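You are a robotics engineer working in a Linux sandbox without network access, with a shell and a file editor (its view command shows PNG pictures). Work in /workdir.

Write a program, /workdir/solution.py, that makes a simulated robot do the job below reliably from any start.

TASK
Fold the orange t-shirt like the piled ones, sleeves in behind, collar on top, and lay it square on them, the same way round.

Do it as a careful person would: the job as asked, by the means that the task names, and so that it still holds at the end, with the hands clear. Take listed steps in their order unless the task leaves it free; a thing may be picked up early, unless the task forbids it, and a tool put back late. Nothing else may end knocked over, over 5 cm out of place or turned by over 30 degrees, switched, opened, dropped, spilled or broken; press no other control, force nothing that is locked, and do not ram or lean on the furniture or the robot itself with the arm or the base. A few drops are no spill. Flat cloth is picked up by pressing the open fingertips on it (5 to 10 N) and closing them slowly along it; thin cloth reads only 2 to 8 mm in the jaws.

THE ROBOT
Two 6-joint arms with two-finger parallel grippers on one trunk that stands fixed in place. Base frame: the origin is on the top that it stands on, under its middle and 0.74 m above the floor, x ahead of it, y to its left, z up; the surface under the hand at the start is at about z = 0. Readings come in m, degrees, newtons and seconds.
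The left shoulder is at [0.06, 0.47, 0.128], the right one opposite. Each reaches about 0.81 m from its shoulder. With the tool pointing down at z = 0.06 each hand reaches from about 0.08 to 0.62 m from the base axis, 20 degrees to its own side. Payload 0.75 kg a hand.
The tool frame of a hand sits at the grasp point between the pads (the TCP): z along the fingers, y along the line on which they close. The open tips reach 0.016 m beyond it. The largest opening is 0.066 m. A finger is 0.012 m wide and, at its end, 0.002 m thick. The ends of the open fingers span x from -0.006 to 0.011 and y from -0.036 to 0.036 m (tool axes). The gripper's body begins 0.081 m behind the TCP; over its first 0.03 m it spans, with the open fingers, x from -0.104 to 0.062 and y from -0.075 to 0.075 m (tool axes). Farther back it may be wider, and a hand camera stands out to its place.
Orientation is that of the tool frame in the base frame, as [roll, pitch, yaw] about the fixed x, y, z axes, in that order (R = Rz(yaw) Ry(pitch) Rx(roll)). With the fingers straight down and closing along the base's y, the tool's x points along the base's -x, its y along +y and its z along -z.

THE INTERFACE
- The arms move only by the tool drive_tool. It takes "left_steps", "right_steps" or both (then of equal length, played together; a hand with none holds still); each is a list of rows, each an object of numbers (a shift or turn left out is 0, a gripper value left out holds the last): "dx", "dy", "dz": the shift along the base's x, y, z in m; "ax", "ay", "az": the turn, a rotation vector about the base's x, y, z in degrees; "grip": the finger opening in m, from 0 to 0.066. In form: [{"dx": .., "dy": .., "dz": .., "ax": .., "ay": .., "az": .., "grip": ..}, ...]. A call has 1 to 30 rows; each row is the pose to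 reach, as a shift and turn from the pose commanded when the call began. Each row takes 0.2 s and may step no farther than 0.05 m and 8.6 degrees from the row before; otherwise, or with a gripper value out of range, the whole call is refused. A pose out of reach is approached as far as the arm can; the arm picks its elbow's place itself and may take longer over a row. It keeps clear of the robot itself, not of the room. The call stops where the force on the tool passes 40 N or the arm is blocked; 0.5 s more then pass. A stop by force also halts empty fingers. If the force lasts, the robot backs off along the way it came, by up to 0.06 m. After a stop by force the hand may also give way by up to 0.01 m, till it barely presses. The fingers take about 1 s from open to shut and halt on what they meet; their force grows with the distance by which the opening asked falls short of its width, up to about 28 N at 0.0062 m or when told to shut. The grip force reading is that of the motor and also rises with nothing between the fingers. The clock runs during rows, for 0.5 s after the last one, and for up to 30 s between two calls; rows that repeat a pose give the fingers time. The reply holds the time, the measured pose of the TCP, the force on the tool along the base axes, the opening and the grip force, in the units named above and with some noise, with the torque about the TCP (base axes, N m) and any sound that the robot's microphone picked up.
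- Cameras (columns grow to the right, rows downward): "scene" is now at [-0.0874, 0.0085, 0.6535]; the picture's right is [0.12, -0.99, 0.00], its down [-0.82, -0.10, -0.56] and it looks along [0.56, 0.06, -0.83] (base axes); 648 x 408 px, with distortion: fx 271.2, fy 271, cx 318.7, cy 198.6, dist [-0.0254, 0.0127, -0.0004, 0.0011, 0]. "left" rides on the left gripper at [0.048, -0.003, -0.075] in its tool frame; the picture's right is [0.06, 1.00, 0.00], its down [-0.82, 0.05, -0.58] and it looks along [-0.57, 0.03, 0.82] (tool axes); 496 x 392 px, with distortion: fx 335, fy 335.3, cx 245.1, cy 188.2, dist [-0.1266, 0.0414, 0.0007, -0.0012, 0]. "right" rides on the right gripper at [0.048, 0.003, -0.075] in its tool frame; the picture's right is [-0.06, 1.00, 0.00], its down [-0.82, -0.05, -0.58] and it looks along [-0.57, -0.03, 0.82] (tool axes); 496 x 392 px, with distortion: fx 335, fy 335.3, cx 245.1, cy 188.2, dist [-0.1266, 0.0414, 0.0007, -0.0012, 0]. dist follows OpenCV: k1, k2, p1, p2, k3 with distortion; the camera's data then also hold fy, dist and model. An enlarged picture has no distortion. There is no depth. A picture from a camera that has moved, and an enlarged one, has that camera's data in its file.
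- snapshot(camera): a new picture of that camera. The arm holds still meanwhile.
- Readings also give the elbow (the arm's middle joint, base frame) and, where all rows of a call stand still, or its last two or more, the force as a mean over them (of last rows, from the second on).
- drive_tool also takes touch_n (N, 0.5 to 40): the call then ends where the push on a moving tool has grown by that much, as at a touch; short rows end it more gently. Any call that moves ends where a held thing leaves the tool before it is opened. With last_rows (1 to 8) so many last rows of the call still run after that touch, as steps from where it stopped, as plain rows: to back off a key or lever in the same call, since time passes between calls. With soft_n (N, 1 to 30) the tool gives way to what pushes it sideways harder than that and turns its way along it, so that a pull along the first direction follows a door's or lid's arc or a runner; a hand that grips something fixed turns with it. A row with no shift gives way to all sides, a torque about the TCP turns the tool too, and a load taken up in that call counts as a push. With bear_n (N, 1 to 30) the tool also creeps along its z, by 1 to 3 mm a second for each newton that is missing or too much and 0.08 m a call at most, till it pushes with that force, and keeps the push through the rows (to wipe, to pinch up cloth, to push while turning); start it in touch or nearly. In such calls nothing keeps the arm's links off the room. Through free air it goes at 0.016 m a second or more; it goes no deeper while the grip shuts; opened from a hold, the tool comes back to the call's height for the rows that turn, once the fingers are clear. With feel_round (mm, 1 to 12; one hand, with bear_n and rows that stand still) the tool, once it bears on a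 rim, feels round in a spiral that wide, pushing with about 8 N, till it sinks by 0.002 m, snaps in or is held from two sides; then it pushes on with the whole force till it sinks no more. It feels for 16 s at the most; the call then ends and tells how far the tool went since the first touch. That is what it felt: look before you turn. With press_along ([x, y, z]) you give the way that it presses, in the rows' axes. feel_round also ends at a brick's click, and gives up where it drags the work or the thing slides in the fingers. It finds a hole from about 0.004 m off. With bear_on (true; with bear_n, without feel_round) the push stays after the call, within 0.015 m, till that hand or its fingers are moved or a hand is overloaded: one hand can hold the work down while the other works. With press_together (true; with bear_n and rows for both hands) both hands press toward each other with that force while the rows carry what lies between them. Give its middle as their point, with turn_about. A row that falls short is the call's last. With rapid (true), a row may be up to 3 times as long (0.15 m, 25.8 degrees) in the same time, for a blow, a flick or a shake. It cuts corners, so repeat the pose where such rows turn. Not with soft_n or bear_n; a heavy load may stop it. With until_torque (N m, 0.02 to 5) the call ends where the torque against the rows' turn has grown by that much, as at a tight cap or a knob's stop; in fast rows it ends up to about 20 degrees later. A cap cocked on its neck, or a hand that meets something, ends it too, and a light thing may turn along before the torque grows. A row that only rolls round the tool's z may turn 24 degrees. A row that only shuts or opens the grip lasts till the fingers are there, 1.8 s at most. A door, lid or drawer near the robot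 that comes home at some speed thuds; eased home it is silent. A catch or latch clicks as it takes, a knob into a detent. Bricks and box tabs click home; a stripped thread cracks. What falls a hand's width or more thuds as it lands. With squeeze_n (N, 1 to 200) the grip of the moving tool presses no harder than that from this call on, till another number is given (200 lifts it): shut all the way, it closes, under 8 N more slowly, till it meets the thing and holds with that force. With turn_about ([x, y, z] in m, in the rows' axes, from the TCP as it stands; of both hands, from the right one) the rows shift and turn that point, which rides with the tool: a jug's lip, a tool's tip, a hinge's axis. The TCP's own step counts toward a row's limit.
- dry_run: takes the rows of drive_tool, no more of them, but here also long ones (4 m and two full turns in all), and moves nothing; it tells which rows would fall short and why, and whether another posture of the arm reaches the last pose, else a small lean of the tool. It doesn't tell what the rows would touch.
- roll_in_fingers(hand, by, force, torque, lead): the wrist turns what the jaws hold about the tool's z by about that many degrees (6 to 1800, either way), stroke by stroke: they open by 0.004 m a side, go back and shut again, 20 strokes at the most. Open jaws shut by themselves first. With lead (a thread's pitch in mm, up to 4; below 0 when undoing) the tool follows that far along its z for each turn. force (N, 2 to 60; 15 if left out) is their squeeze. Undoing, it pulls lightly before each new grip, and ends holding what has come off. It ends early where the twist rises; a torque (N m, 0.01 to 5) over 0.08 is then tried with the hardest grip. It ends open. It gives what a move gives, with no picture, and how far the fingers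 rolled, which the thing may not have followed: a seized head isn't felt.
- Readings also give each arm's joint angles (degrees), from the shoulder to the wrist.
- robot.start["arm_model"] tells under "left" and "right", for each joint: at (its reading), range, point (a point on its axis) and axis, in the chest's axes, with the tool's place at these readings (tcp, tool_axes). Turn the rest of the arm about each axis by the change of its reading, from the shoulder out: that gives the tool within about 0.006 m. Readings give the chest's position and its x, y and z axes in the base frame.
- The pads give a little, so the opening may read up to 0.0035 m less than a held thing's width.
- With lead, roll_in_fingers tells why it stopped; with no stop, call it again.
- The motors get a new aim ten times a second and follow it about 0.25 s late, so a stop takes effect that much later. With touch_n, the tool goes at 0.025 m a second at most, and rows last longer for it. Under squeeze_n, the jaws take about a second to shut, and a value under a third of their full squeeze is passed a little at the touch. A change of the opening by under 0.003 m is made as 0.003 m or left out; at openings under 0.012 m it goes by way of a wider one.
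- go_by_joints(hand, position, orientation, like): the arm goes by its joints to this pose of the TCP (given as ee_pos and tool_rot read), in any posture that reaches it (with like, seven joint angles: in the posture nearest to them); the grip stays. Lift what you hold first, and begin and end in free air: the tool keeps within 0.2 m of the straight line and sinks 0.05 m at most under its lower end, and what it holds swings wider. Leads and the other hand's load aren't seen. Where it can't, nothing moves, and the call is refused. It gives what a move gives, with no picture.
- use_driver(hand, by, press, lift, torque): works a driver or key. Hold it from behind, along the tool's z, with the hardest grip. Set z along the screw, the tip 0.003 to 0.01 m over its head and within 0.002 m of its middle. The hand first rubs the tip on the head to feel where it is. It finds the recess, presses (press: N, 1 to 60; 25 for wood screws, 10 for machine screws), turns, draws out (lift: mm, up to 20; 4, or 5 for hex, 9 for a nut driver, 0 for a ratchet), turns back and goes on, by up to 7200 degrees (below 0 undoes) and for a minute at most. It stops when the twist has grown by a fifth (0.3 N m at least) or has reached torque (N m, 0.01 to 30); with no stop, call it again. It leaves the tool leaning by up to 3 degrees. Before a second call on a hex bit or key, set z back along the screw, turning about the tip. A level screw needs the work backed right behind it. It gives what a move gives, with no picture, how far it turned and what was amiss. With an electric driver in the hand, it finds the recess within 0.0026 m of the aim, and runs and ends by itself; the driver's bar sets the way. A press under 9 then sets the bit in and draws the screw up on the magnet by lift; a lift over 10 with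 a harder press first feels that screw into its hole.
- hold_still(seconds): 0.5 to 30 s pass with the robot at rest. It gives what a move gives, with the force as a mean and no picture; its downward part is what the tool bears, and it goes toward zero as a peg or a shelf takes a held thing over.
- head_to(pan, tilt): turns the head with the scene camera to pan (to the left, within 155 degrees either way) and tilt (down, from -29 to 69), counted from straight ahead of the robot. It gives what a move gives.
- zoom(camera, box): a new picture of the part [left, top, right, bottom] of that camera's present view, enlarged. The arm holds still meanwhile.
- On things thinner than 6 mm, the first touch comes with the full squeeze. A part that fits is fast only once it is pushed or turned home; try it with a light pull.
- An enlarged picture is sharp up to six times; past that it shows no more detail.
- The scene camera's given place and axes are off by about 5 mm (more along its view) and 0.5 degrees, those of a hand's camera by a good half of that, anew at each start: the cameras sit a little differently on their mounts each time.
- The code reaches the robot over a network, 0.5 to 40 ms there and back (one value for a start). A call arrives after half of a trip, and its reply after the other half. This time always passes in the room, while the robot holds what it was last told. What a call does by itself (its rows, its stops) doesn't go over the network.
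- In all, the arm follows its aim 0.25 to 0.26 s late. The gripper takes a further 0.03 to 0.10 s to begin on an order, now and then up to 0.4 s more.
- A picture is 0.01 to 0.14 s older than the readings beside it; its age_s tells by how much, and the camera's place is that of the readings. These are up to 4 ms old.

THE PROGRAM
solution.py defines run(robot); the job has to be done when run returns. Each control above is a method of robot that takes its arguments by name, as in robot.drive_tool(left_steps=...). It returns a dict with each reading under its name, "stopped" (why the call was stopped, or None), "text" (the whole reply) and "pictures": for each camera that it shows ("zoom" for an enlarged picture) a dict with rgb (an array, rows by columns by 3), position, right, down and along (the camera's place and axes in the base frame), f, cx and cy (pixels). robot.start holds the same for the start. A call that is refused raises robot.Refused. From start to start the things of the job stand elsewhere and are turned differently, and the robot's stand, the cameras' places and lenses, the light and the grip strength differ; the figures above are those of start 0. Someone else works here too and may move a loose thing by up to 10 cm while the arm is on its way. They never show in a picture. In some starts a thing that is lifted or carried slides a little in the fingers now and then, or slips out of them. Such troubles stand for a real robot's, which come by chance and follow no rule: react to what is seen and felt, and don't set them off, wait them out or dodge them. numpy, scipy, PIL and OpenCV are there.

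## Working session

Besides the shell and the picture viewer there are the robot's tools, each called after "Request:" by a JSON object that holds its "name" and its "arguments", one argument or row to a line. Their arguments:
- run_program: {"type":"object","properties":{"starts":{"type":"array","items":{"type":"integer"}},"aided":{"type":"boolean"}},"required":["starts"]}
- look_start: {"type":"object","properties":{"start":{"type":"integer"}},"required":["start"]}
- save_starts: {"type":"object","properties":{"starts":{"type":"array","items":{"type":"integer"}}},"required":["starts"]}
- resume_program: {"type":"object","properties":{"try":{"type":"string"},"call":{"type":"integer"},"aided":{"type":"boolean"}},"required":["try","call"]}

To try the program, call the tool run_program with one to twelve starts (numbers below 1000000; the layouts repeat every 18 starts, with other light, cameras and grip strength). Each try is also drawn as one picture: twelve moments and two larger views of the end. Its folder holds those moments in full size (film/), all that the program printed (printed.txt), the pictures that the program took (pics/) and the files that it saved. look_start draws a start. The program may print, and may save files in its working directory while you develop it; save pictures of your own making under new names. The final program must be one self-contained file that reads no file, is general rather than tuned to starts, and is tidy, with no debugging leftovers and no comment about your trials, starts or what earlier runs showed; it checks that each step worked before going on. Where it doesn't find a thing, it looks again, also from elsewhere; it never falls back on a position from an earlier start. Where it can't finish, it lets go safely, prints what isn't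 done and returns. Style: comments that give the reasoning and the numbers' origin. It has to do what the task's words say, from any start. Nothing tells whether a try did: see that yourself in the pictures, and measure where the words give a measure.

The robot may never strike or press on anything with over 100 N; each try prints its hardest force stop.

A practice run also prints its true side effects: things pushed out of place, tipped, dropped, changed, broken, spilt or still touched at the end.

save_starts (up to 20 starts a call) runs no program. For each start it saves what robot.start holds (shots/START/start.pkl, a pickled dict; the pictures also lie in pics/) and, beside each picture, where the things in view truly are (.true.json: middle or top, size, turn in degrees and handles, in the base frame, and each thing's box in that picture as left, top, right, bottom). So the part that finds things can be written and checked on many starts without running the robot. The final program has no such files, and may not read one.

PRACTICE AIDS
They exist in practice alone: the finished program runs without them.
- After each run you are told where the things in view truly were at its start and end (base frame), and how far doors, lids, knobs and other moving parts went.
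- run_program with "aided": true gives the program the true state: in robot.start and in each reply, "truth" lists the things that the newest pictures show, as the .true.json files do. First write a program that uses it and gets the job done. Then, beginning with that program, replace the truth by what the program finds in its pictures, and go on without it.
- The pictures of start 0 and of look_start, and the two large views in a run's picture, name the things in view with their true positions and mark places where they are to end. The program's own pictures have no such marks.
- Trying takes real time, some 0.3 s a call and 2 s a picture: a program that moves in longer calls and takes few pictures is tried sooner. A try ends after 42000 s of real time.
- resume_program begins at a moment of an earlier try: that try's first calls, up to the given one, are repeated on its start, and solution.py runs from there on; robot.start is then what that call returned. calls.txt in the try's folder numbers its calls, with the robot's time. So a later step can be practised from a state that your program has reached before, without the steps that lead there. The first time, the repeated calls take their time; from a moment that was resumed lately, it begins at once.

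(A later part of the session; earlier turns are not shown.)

View /workdir/view/t.png

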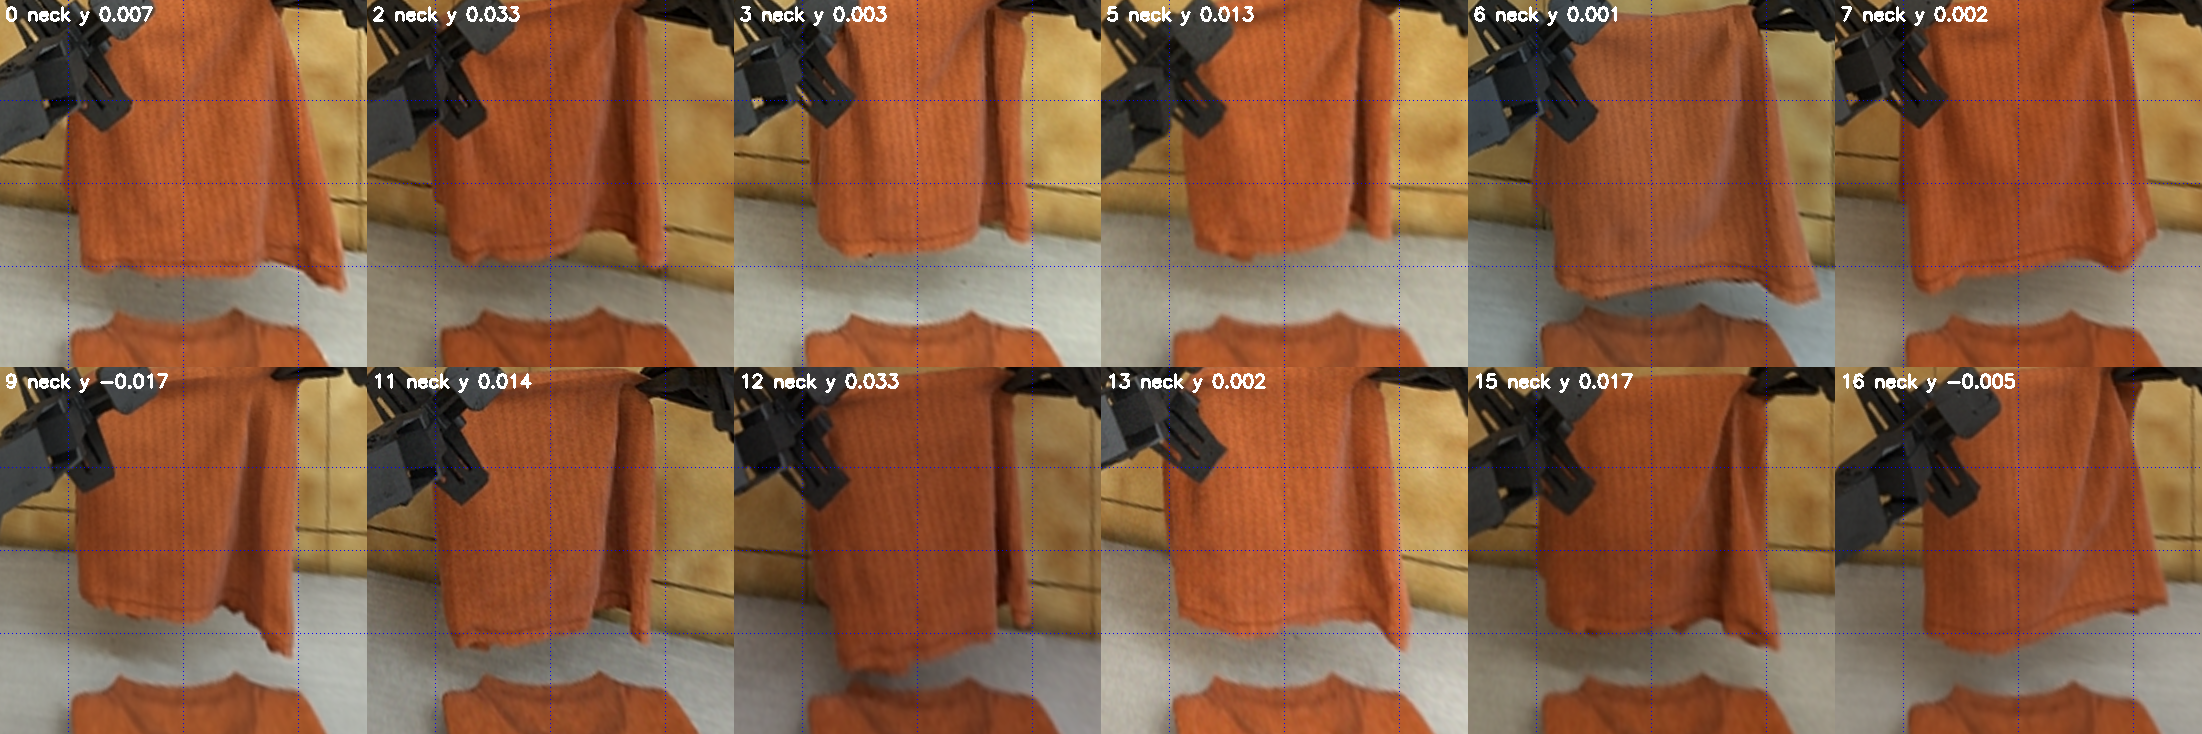

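```bash
cd /workdir; for n in 010 012 013 014 015 016 017 018; do echo == $n; grep -v '^import\|^def run\|spy\|try\|except' dev/wrap_$n.py | head -24; grep -o "stretch=[0-9.]*\|span=[0-9.]*\|flare=[-0-9.]*\|askew=[-0-9.]*" dev/sol_$n.py 2>/dev/null | tr '\n' ' '; echo; done; ls runs | sed 's/_start.*//' | uniq -c
```

```text
== 010
from sol import *
V={0:dict(),
   1:dict(pinch_bear=False,sweep=0.04),
   2:dict(pinch_bear=False,deep=0.03,short=0.008),
   3:dict(pinch_bear=False,deep=0.05,short=0.025),
   4:dict(deep=0.03,short=0.008,sweep=0.035,flip=0.1),
   6:dict(pinch_bear=False,flip=0.1,hem_deep=0.016),
   7:dict(flip=0.145,sweep=0.05,deep=0.05,short=0.02),
   8:dict(pinch_bear=False,press=9,stop=0.18),
   9:dict(pinch_bear=False,hem_deep=0.026,span=0.61),
   10:dict(span=0.61,press=9,sweep=0.04),
   11:dict(stop=0.18,deep=0.035,short=0.005),
   17:dict(pinch_bear=False,flip=0.145)}
    n=rig.start_no(); sol.note=rig.log; sol.P.update(V.get(n,{})); rig.log(sol.P)
        job.park(); job.find_pile()
        job.first_side(); job.second_side(job.sleeve()); job.line_up(); job.halve(); job.aside(); job.fetch(); job.place(); job.restore()
        rig.log(traceback.format_exc()); job.picture()
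span=0.60 
== 012
V={0:dict(),
   1:dict(hem_sweep=0,sweep=0),
   3:dict(deep=0.04,fold_tilt=9),
   5:dict(),
   6:dict(fold_tilt=15,deep=0.026),
   9:dict(hem_sweep=0),
   13:dict(s=0.06),
   17:dict(s=0.06,hem_sweep=0,deep=0.04),
   8:dict(s=0.10),
   2:dict(s=0),
   10:dict(s=0,deep=0.04),
   4:dict(s=0,hem_sweep=0,sweep=0.02)}
    n=rig.start_no(); sol.note=rig.log; sol.P.update(V.get(n,{})); rig.log(sol.P)
        job.park(); job.find_pile(); job.make_room()
        job.first_side(); job.second_side(job.sleeve()); job.line_up(); job.halve(); job.aside(); job.fetch(); job.place(); job.restore()
        rig.log(traceback.format_exc()); job.picture()

== 013
from sol_012 import *
# force bare, force cloth, opening, finger line (0: along pile y, 90: along pile x), speed
V={0:(5,5,0.066,0,0.12),1:(5,8,0.066,90,0.12),2:(8,12,0.066,0,0.12),3:(3,8,0.066,0,0.2),4:(8,8,0.066,90,0.07),6:(5,12,0.066,90,0.2),
   8:(5,5,0.066,90,0.07),9:(3,8,0.02,0,0.12),10:(8,16,0.066,90,0.12),13:(5,8,0.066,45,0.12),17:(5,12,0.066,0,0.07),7:(12,4,0.066,90,0.12)}
    rig.log('TRUTH',[(t['centre'],t['yaw']+90) for t in sorted((t for t in r['truth'] if 'folded' in t['name']),key=lambda t:-t['centre'][2])],[t['centre'] for t in r['truth'] if 'folded' not in t['name']])
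def drag(job,goal,top,force,opening,line,speed):
    arms,now=job.arms,job.pile
    pose=lambda fr,p,z:{'right':arms.pose('right',at(fr.world(p),z),pointing(fr.angle+line),(1,1))}
    arms.follow([{'right':(at(arms.pos('right'),max(0.16,arms.pos('right')[2])),None)},pose(now,(0,0),top+0.05)],speed=0.24,grip=opening)
    arms.follow([pose(now,(0,0),top+0.003)],speed=0.1)
    job.bear(['right'],force)
    held,z=now.local(arms.tip('right')),arms.tip('right')[2]; turn=wrap(goal.angle-now.angle)
    rig.log('  drag',now,goal)
    arms.follow([pose(Frame(now.origin+f*(goal.origin-now.origin),now.angle+f*turn),held,z) for f in (0.25,0.5,0.75,1)],speed=speed,bear_n=force,press_along=PRESS_DOWN)
    arms.follow([arms.shifted(['right'],0.08*UP)])
    job.pile=goal; job.park(['right'])
    n=rig.start_no(); sol.note=rig.log; fb,fc,opening,line,speed=V[n]; rig.log(V[n])
        job.park(); home=job.find_pile(); loose=job.loose_shirt()
        job.slide(loose,Frame((0.34,0.17),0),{'left':(0.037,0.33),'right':(0.035,0.019)},loose.angle)
        work=Frame((0.39,-0.2),12)
        for goal in (work,home,Frame((0.37,-0.2),0)):
        loose=job.loose_shirt(); spot=loose.world((0.03,-0.03))
        arms.follow([{'right':tcp(at(spot,0.06),pointing(90))}],speed=0.24,grip=0.066)
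        arms.follow([{'right':tcp(at(spot,0.008),pointing(90))}]); job.bear(['right'],9)

== 014
V={0:dict(),
   1:dict(far_u=0.275,far_turn=0.5,droop=0.05),
   2:dict(far_turn=0.5,s=0.045),
   3:dict(far_u=0.35,droop=0.05,deep=0.04),
   4:dict(far_u=0.275,far_turn=0.5,s=0.045,droop=0.05),
   5:dict(far_turn=0.5,deep=0.04),
   7:dict(far_u=0.35,s=0.045),
   11:dict(droop=0.05,deep=0.032),
   12:dict(far_u=0.275,far_turn=0.5,deep=0.04),
   13:dict(far_turn=0.5,droop=0.05),
   15:dict(far_u=0.35,deep=0.032),
   17:dict(s=0.045,droop=0.05,deep=0.04)}
    n=rig.start_no(); sol.note=rig.log; sol.P.update(V.get(n%18,{})); rig.log(V.get(n%18,{}))

== 015
V={12:dict(),
   15:dict(taut=0.015),
   13:dict(droop=0.09,lift=0.03),
   17:dict(droop=0.09,lift=0.03,taut=0.015),
   1:dict(s=0.125,taut=0.015,extra=0.03),
   11:dict(s=0.125,droop=0.08,lift=0.02,deep=0.04),
   0:dict(s=0.145,taut=0.01,yaw=-60,deep=0.032),
   2:dict(yaw=-60,extra=0.03,deep=0.04),
   4:dict(droop=0.02,taut=0.01,deep=0.032),
   6:dict(s=0.125,extra=0.01,yaw=-60),
   8:dict(taut=0.025,droop=0.07,lift=0.015,deep=0.04),
   10:dict(s=0.13,taut=0.01,droop=0.07,lift=0.015,extra=0.03,deep=0.032)}
    n=rig.start_no(); sol.note=rig.log; sol.P.update(V.get(n%18,{})); rig.log(V.get(n%18,{}))

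== 016
V={12:dict(),
   15:dict(stretch=0.01),
   2:dict(deep=0.034,short=0.05),
   13:dict(deep=0.046,sweep=0.046,hands_at=0.123),
   6:dict(taut=0.01,stretch=0.01,deep=0.034,short=0.05),
   11:dict(bite=0.016),
   3:dict(bite=0.024,deep=0.046,sweep=0.046,hands_at=0.123,stretch=0.01),
   5:dict(taut=-0.01,margin=0.026),
   7:dict(taut=0.01,fold_tilt=8),
   9:dict(s=0.172,end_tilt=28,stretch=0.005),
   14:dict(droop=0.05,lift=0.0,short=0.05,stretch=0.005),
   16:dict(s=0.16,margin=0.038,stretch=0.005)}
    n=rig.start_no(); sol.note=rig.log; sol.P.update(V.get(n%18,{})); rig.log(V.get(n%18,{}))
stretch=0.0 
== 017
V={33:dict(margin=0.06),
   45:dict(margin=0.075),
   0:dict(margin=0.03,flare=15,askew=0),
   1:dict(margin=0.045,askew=10,droop=0.05),
   2:dict(margin=0.045,flare=12,askew=10,pinch=0.7),
   4:dict(margin=0.06,extra=0.038),
   6:dict(margin=0.06,flare=10,extra=0.062),
   8:dict(margin=0.075,droop=0.05,pinch=0.7),
   10:dict(margin=0.075,flare=8),
   12:dict(margin=0.06,flare=10,droop=0.05),
   14:dict(margin=0.045,flare=12,askew=10,extra=0.062),
   17:dict(margin=0.06,stretch=0.0)}
    n=rig.start_no(); sol.note=rig.log; sol.P.update(V.get(n,{})); rig.log(V.get(n,{}))
stretch=0.01 flare=0 askew=15 
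== 018
V={0:dict(),
   1:dict(pre=0.58,above=0.0),
   10:dict(s=0.085,back=0.04,taut=0.015),
   33:dict(s=0.115,droop=0.03,top=0.65,taut=0.01)}
    n=rig.start_no(); sol.note=rig.log; sol.P.update(V.get(n,{})); rig.log(V.get(n,{}))
        for step in (job.make_room, job.first_side, job.smooth, job.second_side): job.attempt(step)
        job.shape(90)
stretch=0.01 span=0.21 flare=12 askew=10 
      1 002
      1 003
      1 004
      5 005
      6 006
      8 007
      9 008
      9 009
     12 010
      6 011
     12 012
     12 013
     12 014
     12 015
     12 016
     12 017
      4 018
     12 019
```

```bash
cd /workdir; python dev/sizes.py 015 016 017 | cut -c1-175; python dev/hangv.py 017 >/dev/null; cp view/t.png view/t17.png; python dev/hangv.py 016 > /dev/null; cp view/t.png view/t16.png
```

```text
015 19 packet sh 0.133/0.132 foot 0.266 z 0.04 | placed sh 0.138/0.147 [-0.152 0.133] foot 0.275 [-0.151 0.124] neck [0.162, -0.014] [224, 222, 224, 226, 226, 227, 236, 227, 2
015 31 packet sh 0.132/0.110 foot 0.257 z 0.048 | placed sh 0.205/0.116 [-0.162 0.159] foot 0.231 [-0.123 0.108] neck [0.156, 0.043] [217, 214, 212, 216, 208, 218, 221, 215, 2
015 35 packet sh 0.123/0.136 foot 0.252 z 0.041 | placed sh 0.174/0.144 [-0.180 0.138] foot 0.240 [-0.117 0.123] neck [0.166, -0.006] [217, 216, 217, 209, 218, 225, 219, 222, 
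015 36 packet sh 0.121/0.125 foot 0.258 z 0.043 | placed sh 0.159/0.138 [-0.168 0.129] foot 0.237 [-0.109 0.128] neck [0.156, -0.009] [209, 207, 209, 205, 218, 215, 210, 211, 
015 40 packet sh 0.125/0.117 foot 0.256 z 0.046 | placed sh 0.147/0.174 [-0.171 0.150] foot 0.240 [-0.111 0.129] neck [0.152, -0.024] [212, 209, 209, 208, 216, 218, 220, 212, 
015 42 packet sh 0.149/0.110 foot 0.266 z 0.047 | placed sh 0.207/0.119 [-0.168 0.158] foot 0.257 [-0.118 0.139] neck [0.147, 0.039] [226, 223, 226, 226, 234, 236, 230, 229, 2
015 44 packet sh 0.112/0.136 foot 0.253 z 0.041 | placed sh 0.134/0.155 [-0.157 0.132] foot 0.248 [-0.109 0.139] neck [0.16, -0.023] [204, 205, 208, 208, 207, 212, 219, 212, 2
015 46 packet sh 0.146/0.110 foot 0.256 z 0.041 | placed sh 0.176/0.116 [-0.170 0.122] foot 0.252 [-0.132 0.120] neck [0.154, 0.006] [194, 193, 195, 202, 199, 210, 200, 200, 2
016 29 packet sh 0.080/0.125 foot 0.277 z 0.055 | placed sh 0.183/0.058 [-0.114 0.127] foot 0.111 [-0.030 0.081] neck [0.04, 0.069] [197, 186, 187, 188, 190, 207, 201, 194, 19
016 30 packet sh 0.077/0.111 foot 0.274 z 0.059 | placed sh 0.006/0.178 [-0.098 0.086] foot 0.289 [-0.115 0.174] neck [0.071, -0.092] [170, 156, 152, 162, 175, 163, 161, 161, 
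016 31 packet sh 0.082/0.118 foot 0.283 z 0.054 | placed sh 0.439/0.007 [-0.108 0.338] foot 0.341 [-0.067 0.274] neck [-0.072, 0.331] [220, 211, 210, 227, 218, 211, 244, 252, 
016 32 packet sh 0.175/0.102 foot 0.275 z 0.045 | placed sh 0.158/0.086 [-0.124 0.120] foot 0.268 [-0.158 0.110] neck [0.139, 0.034] [218, 210, 207, 220, 232, 219, 215, 222, 2
016 34 packet sh 0.128/0.131 foot 0.275 z 0.042 | placed sh 0.118/0.099 [-0.112 0.105] foot 0.297 [-0.174 0.123] neck [0.124, 0.006] [216, 203, 209, 213, 227, 214, 208, 214, 2
016 38 packet sh 0.126/0.122 foot 0.269 z 0.057 | placed sh 0.434/0.000 [-0.115 0.319] foot 0.345 [-0.076 0.269] neck [-0.079, 0.319] [194, 181, 174, 211, 229, 217, 216, 216, 
016 39 packet sh 0.158/0.123 foot 0.268 z 0.044 | placed sh -0.010/0.260 [-0.141 0.109] foot 0.142 [-0.169 -0.027] neck [0.016, -0.151] [214, 206, 206, 205, 218, 238, 223, 224
016 41 packet sh 0.100/0.118 foot 0.285 z 0.057 | placed sh 0.238/-0.026 [-0.108 0.104] foot 0.131 [-0.048 0.083] neck [0.064, 0.13] [193, 184, 178, 206, 193, 191, 209, 212, 2
016 42 packet sh 0.175/0.078 foot 0.284 z 0.053 | placed sh -0.035/0.292 [-0.127 0.130] foot 0.167 [-0.145 0.022] neck [-0.003, -0.162] [249, 235, 234, 233, 245, 265, 250, 250
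016 43 packet sh 0.082/0.126 foot 0.271 z 0.055 | placed sh -0.014/0.227 [-0.105 0.108] foot 0.253 [-0.135 0.118] neck [0.056, -0.119] [190, 184, 179, 193, 201, 187, 186, 183,
016 45 packet sh 0.121/0.135 foot 0.268 z 0.055 | placed sh -0.098/0.319 [-0.073 0.148] foot 0.175 [-0.168 0.007] neck [0.019, -0.171] [232, 230, 221, 236, 247, 231, 233, 234,
017 0 packet sh 0.121/0.151 foot 0.303 z 0.051 | placed sh 0.137/0.139 [-0.150 0.126] foot 0.291 [-0.142 0.149] neck [0.139, -0.013] [240, 252, 263, 268, 259, 258, 262, 258]
017 1 packet sh 0.156/0.128 foot 0.276 z 0.046 | placed sh 0.189/0.120 [-0.152 0.157] foot 0.281 [-0.143 0.138] neck [0.15, 0.037] [202, 205, 210, 225, 219, 220, 229, 228]
017 2 packet sh 0.132/0.162 foot 0.284 z 0.04 | placed sh 0.137/0.154 [-0.137 0.154] foot 0.284 [-0.155 0.129] neck [0.163, 0.0] [231, 239, 241, 257, 253, 253, 259, 259]
017 4 packet sh 0.156/0.103 foot 0.274 z 0.046 | placed sh 0.158/0.129 [-0.178 0.109] foot 0.249 [-0.147 0.102] neck [0.162, -0.02] [202, 207, 222, 219, 215, 215, 216, 216]
017 6 packet sh 0.180/0.104 foot 0.272 z 0.044 | placed sh 0.208/0.117 [-0.170 0.155] foot 0.242 [-0.099 0.143] neck [0.152, 0.038] [168, 178, 189, 192, 184, 184, 185, 187]
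017 8 packet sh 0.161/0.121 foot 0.280 z 0.042 | placed sh 0.160/0.126 [-0.133 0.153] foot 0.279 [-0.139 0.140] neck [0.167, 0.027] [149, 153, 163, 171, 163, 164, 165, 170]
017 10 packet sh 0.161/0.138 foot 0.290 z 0.055 | placed sh 0.154/0.118 [-0.147 0.125] foot 0.283 [-0.179 0.104] neck [0.156, 0.007] [209, 221, 225, 236, 228, 229, 230, 228]
017 12 packet sh 0.151/0.154 foot 0.302 z 0.045 | placed sh 0.147/0.135 [-0.129 0.153] foot 0.299 [-0.148 0.151] neck [0.151, 0.018] [195, 201, 208, 220, 212, 215, 215, 221]
017 14 packet sh 0.146/0.125 foot 0.280 z 0.04 | placed sh 0.155/0.138 [-0.137 0.156] foot 0.282 [-0.138 0.144] neck [0.153, 0.018] [207, 215, 218, 232, 229, 228, 239, 239]
017 17 packet sh 0.161/0.110 foot 0.280 z 0.038 | placed sh 0.166/0.103 [-0.144 0.125] foot 0.277 [-0.144 0.133] neck [0.164, 0.022] [179, 168, 180, 190, 185, 190, 190, 193]
017 33 packet sh 0.147/0.148 foot 0.244 z 0.05 | placed sh 0.161/0.145 [-0.164 0.142] foot 0.226 [-0.112 0.114] neck [0.137, -0.003] [163, 158, 170, 184, 175, 176, 178, 182]
017 45 packet sh 0.149/0.125 foot 0.268 z 0.037 | placed sh 0.132/0.113 [-0.132 0.113] foot 0.260 [-0.134 0.126] neck [0.161, 0.0] [127, 127, 129, 147, 143, 166, 170, 174]
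```

View /workdir/view/t17.png

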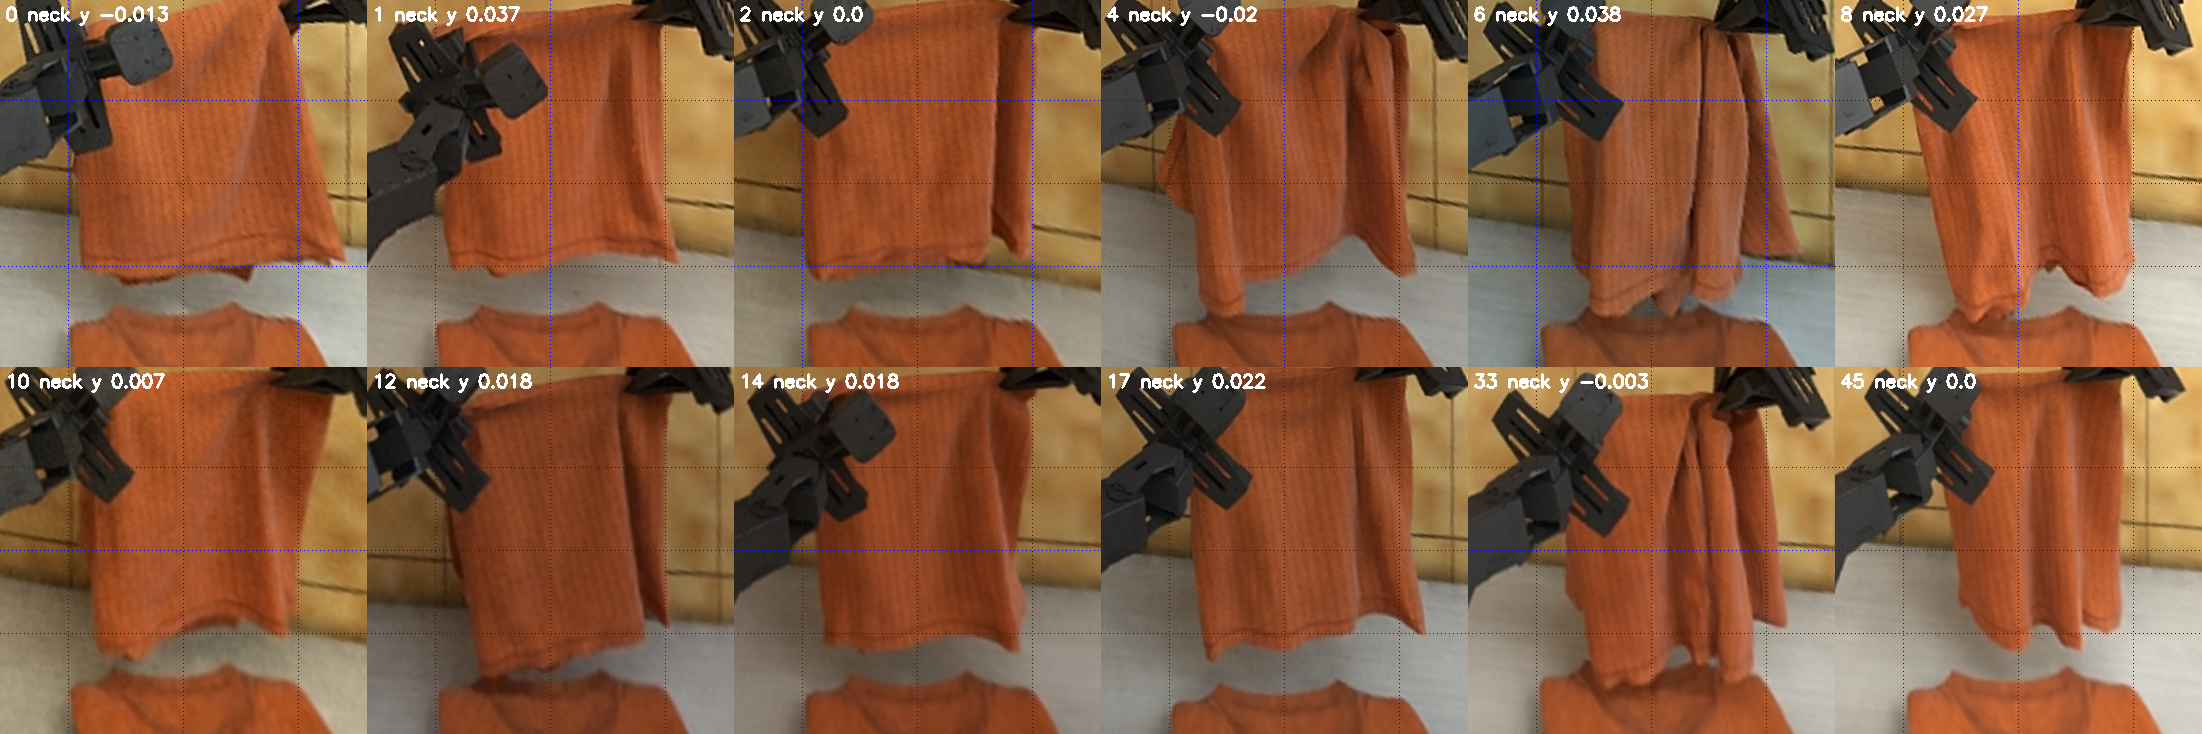

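```bash
cd /workdir; cat dev/ph.py; grep -n 'place' runs/019_start0/log.txt | cut -c1-200; grep -n -A45 "PLACED" runs/019_start0/log.txt | head -5
```

```text
import sys,glob,re,cv2,numpy as np
# ph.py runno starts|all width step cams [box x0,y0,x1,y1]: per start, the pictures taken right after calls of that step
no=sys.argv[1]; runs=sorted(glob.glob(f'/workdir/runs/{no}_*'),key=lambda r:int(re.findall(r'start(\d+)',r)[0]))
if sys.argv[2]!='all': runs=[r for r in runs if re.findall(r'start(\d+)',r)[0] in sys.argv[2].split(',')]
w=int(sys.argv[3]); rows=[]; box=[int(v) for v in sys.argv[6].split(',')] if len(sys.argv)>6 and sys.argv[6]!='-' else None
pick=[int(v) for v in sys.argv[7].split(',')] if len(sys.argv)>7 else None
per=int(sys.argv[8]) if len(sys.argv)>8 else 1
for r in runs:
    fs=[f for f in sorted(glob.glob(r+'/pics/*.png')) if not f.split('/')[-1].startswith('000')]; k=-1; last=''; sel=[]
    for l in open(r+'/log.txt'):
        m=re.match(r'\s*\d+ (\S+)\s+t=',l)
        if m: last=m[1]
        m=re.match(r'\s*\d+   \[(\w+)\]',l)
        if m:
            k+=1
            if re.search(sys.argv[4],last) and m[1] in sys.argv[5]: sel.append(fs[k])
    if pick: sel=[sel[i] for i in pick if -len(sel)<=i<len(sel)]
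    ims=[]
    for f in sel:
        im=cv2.imread(f)
        if box and 'scene' in f: im=im[box[1]:box[3],box[0]:box[2]]
        h=int(w*(0.66 if not box else (box[3]-box[1])/(box[2]-box[0]))); s=min(w/im.shape[1],h/im.shape[0]); im=cv2.resize(im,None,fx=s,fy=s,interpolation=cv2.INTER_AREA if s<1 else cv2.INTER_CUBIC)[:h,:w]
        im=cv2.copyMakeBorder(im,0,h-im.shape[0],0,w-im.shape[1],0); cv2.putText(im,re.findall(r'start(\d+)',r)[0]+':'+f.split('/')[-1][:3],(3,14),0,0.5,(255,0,0),2); ims.append(im)
    if ims: rows.append(np.hstack(ims))
rows=[np.hstack(rows[i:i+per]) for i in range(0,len(rows),per)]
W=max(r.shape[1] for r in rows)
cv2.imwrite('/workdir/view/g.png',np.vstack([cv2.copyMakeBorder(r,0,0,0,W-r.shape[1],0) for r in rows]))
216:172 place.grasp            t=216.4 (5968s) L [447 131  24] Fz 11.9 w 6.1/28 | R [236  67  20] Fz 8.5 w 5.0/28 
220:175 place.carry            t=219.4 (6089s) L [447 181 378] Fz -1.7 w 5.8/28 | R [230 119 360] Fz -0.8 w 4.3/28 
223:178 place.carry            t=225.9 (6342s) L [507 -18 387] Fz -1.2 w 5.8/28 | R [ 548 -255  416] Fz 0.0 w 4.1/28 
225:180 place.carry            t=230.7 (6611s) L [231 -61 119] Fz -0.2 w 5.6/28 | R [ 268 -301  119] Fz 0.5 w 4.1/29 
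229:183 place.carry            t=232.1 (6706s) L [192 -71  79] Fz 2.4 w 5.6/28 | R [ 230 -307   74] Fz 3.0 w 4.3/29 
233:187 place.release          t=233.2 (6773s) L [187 -71  77] Fz 1.5 w 19.6/0 | R [ 227 -307   72] Fz 1.6 w 20.3/0 
234:188 place.release          t=234.2 (6815s) L [151 -75  78] Fz -0.4 w 19.6/0 | R [ 195 -313   76] Fz 0.4 w 20.3/0 
235:189 place.release          t=235.1 (6850s) L [152 -75 121] Fz -1.7 w 34.6/0 | R [ 191 -313  128] Fz -0.9 w 35.5/0 
241:194 placed.placed          t=243.6 (6876s) R [ 388 -366  320] Fz -2.7 w 66.1/0 
243:196 placed.park            t=247.1 (6886s) R [ 242 -557  301] Fz 1.5 w 66.1/0 
244:197 placed.placed          t=249.8 (6894s) L [332 109 210] Fz -0.6 w 65.5/0 
246:199 placed.park            t=252.8 (6903s) L [240 554 302] Fz -2.9 w 65.5/0 
238:PLACED pile Frame([ 0.375 -0.16 ], 9.3) []
239-   top_z 0.076 neck [0.153, 0.007] corners [[0.14, 0.129], [-0.187, 0.132], [-0.196, -0.128], [0.083, -0.202]] own [[0.112, 0.062], [0.075, -0.205], [0.064, -0.046], [0.006, 0.055]]
240-193   [zoom]
241-194 placed.placed          t=243.6 (6876s) R [ 388 -366  320] Fz -2.7 w 66.1/0 
242-195   [right]
```

```bash
cd /workdir; for r in 019 017; do for d in $(ls -d runs/${r}_* | sort -t t -k3 -n); do echo $d $(grep 'place.grasp\|place.carry' $d/log.txt | sed 's/.*s) //' | awk -F'w ' '{split($2,a,"/"); split($3,b,"/"); printf "%s/%s  ",a[1],b[1]}'); done; done; python dev/ph.py 019 all 330 'place.grasp' 'left,right' - 0,1 3
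```

```text
runs/019_start0 6.1/5.0 5.8/4.3 5.8/4.1 5.6/4.1 5.6/4.3
runs/019_start2 6.4/7.2 6.1/6.2 6.1/5.9 6.1/5.3 6.1/5.3
runs/019_start3 6.9/8.3 6.1/7.2 5.9/7.2 5.7/7.0 5.7/7.0
runs/019_start5 7.8/7.6 6.9/7.1 6.7/7.1 6.6/7.1 6.7/7.1
runs/019_start6 6.8/3.4 5.3/3.4 4.9/3.4 4.9/3.4 4.9/3.4
runs/019_start7 7.7/8.8 6.5/7.1 6.1/7.1 6.0/7.1 6.0/7.5
runs/019_start9 6.6/6.8 5.8/6.5 5.4/6.4 5.2/6.4 5.2/6.5
runs/019_start11 6.8/7.7 6.5/7.1 6.2/6.8 6.2/6.8 6.2/6.8
runs/019_start12 7.3/8.1 6.7/7.3 6.5/7.0 6.5/7.0 6.5/7.0
runs/019_start13 6.8/6.0 6.3/5.4 6.0/5.4 6.0/5.4 6.1/5.4
runs/019_start15 8.0/6.3 6.3/6.1 6.1/5.9 5.0/5.9 5.0/6.1
runs/019_start16 7.4/7.4 6.2/6.6 6.2/6.6 5.9/6.6 5.9/6.6
runs/017_start0 7.7/5.6 6.8/5.2 6.3/5.0 6.1/5.0 6.3/5.0
runs/017_start1 8.1/8.1 6.9/6.8 6.9/6.6 6.8/6.6 6.9/6.7
runs/017_start2 7.8/7.2 6.6/6.7 6.6/6.6 6.2/6.6 6.6/6.6
runs/017_start4 5.2/7.0 5.2/5.6 4.4/5.2 4.1/4.8 4.1/4.8
runs/017_start6 6.1/6.1 5.7/5.3 5.7/5.3 5.3/5.3 5.7/5.3
runs/017_start8 5.4/8.0 4.9/7.0 4.6/6.6 4.4/6.6 4.4/6.6
runs/017_start10 4.1/8.4 3.5/7.6 3.2/7.3 3.2/7.3 3.2/7.3
runs/017_start12 6.7/7.0 5.9/6.5 5.9/6.5 5.7/6.5 5.7/6.5
runs/017_start14 6.5/7.2 6.1/6.1 5.3/6.1 5.3/6.1 5.3/6.5
runs/017_start17 8.7/7.2 6.8/6.5 6.8/6.5 6.5/6.5 6.8/7.2
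runs/017_start33 6.1/9.7 5.4/8.3 5.3/8.0 5.3/7.8 5.3/8.0
runs/017_start45 7.5/6.2 7.0/5.5 6.6/5.3 6.6/5.5 6.6/5.5
```

View /workdir/view/g.png

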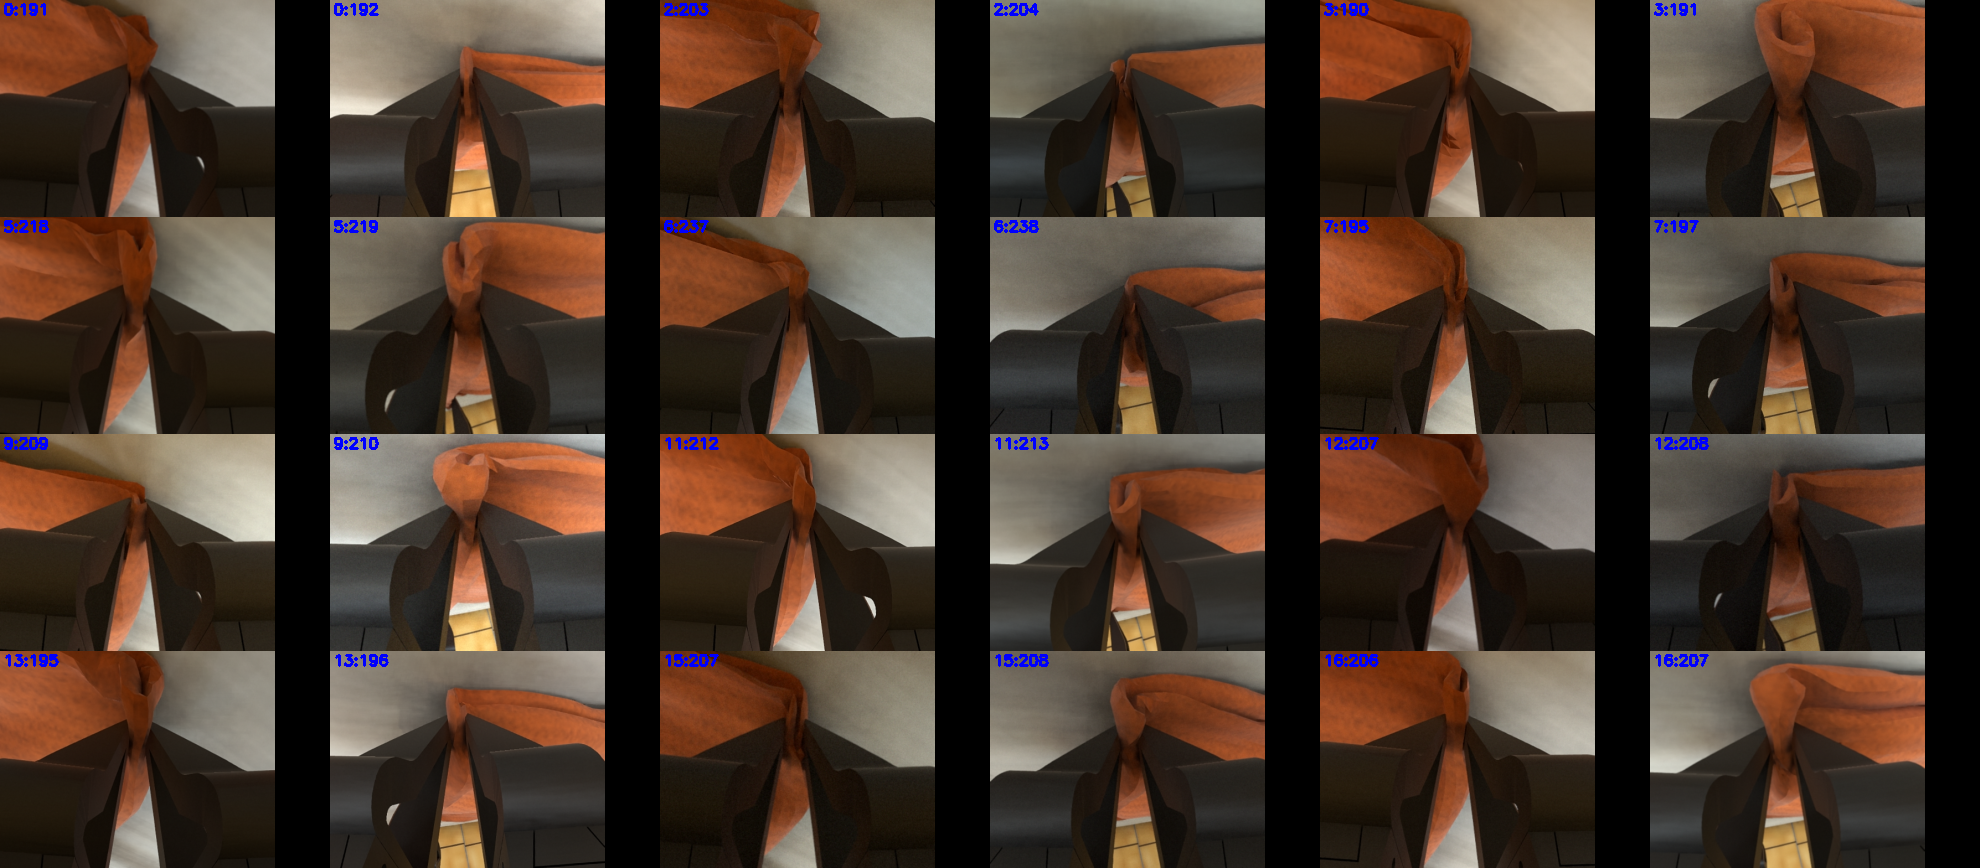

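```bash
cd /workdir; python dev/ph.py 019 0,2,6,9,12,5 500 'place.carry' 'scene,left,right' 150,60,500,330 2,3,4 1
```

```text
(no output)
```

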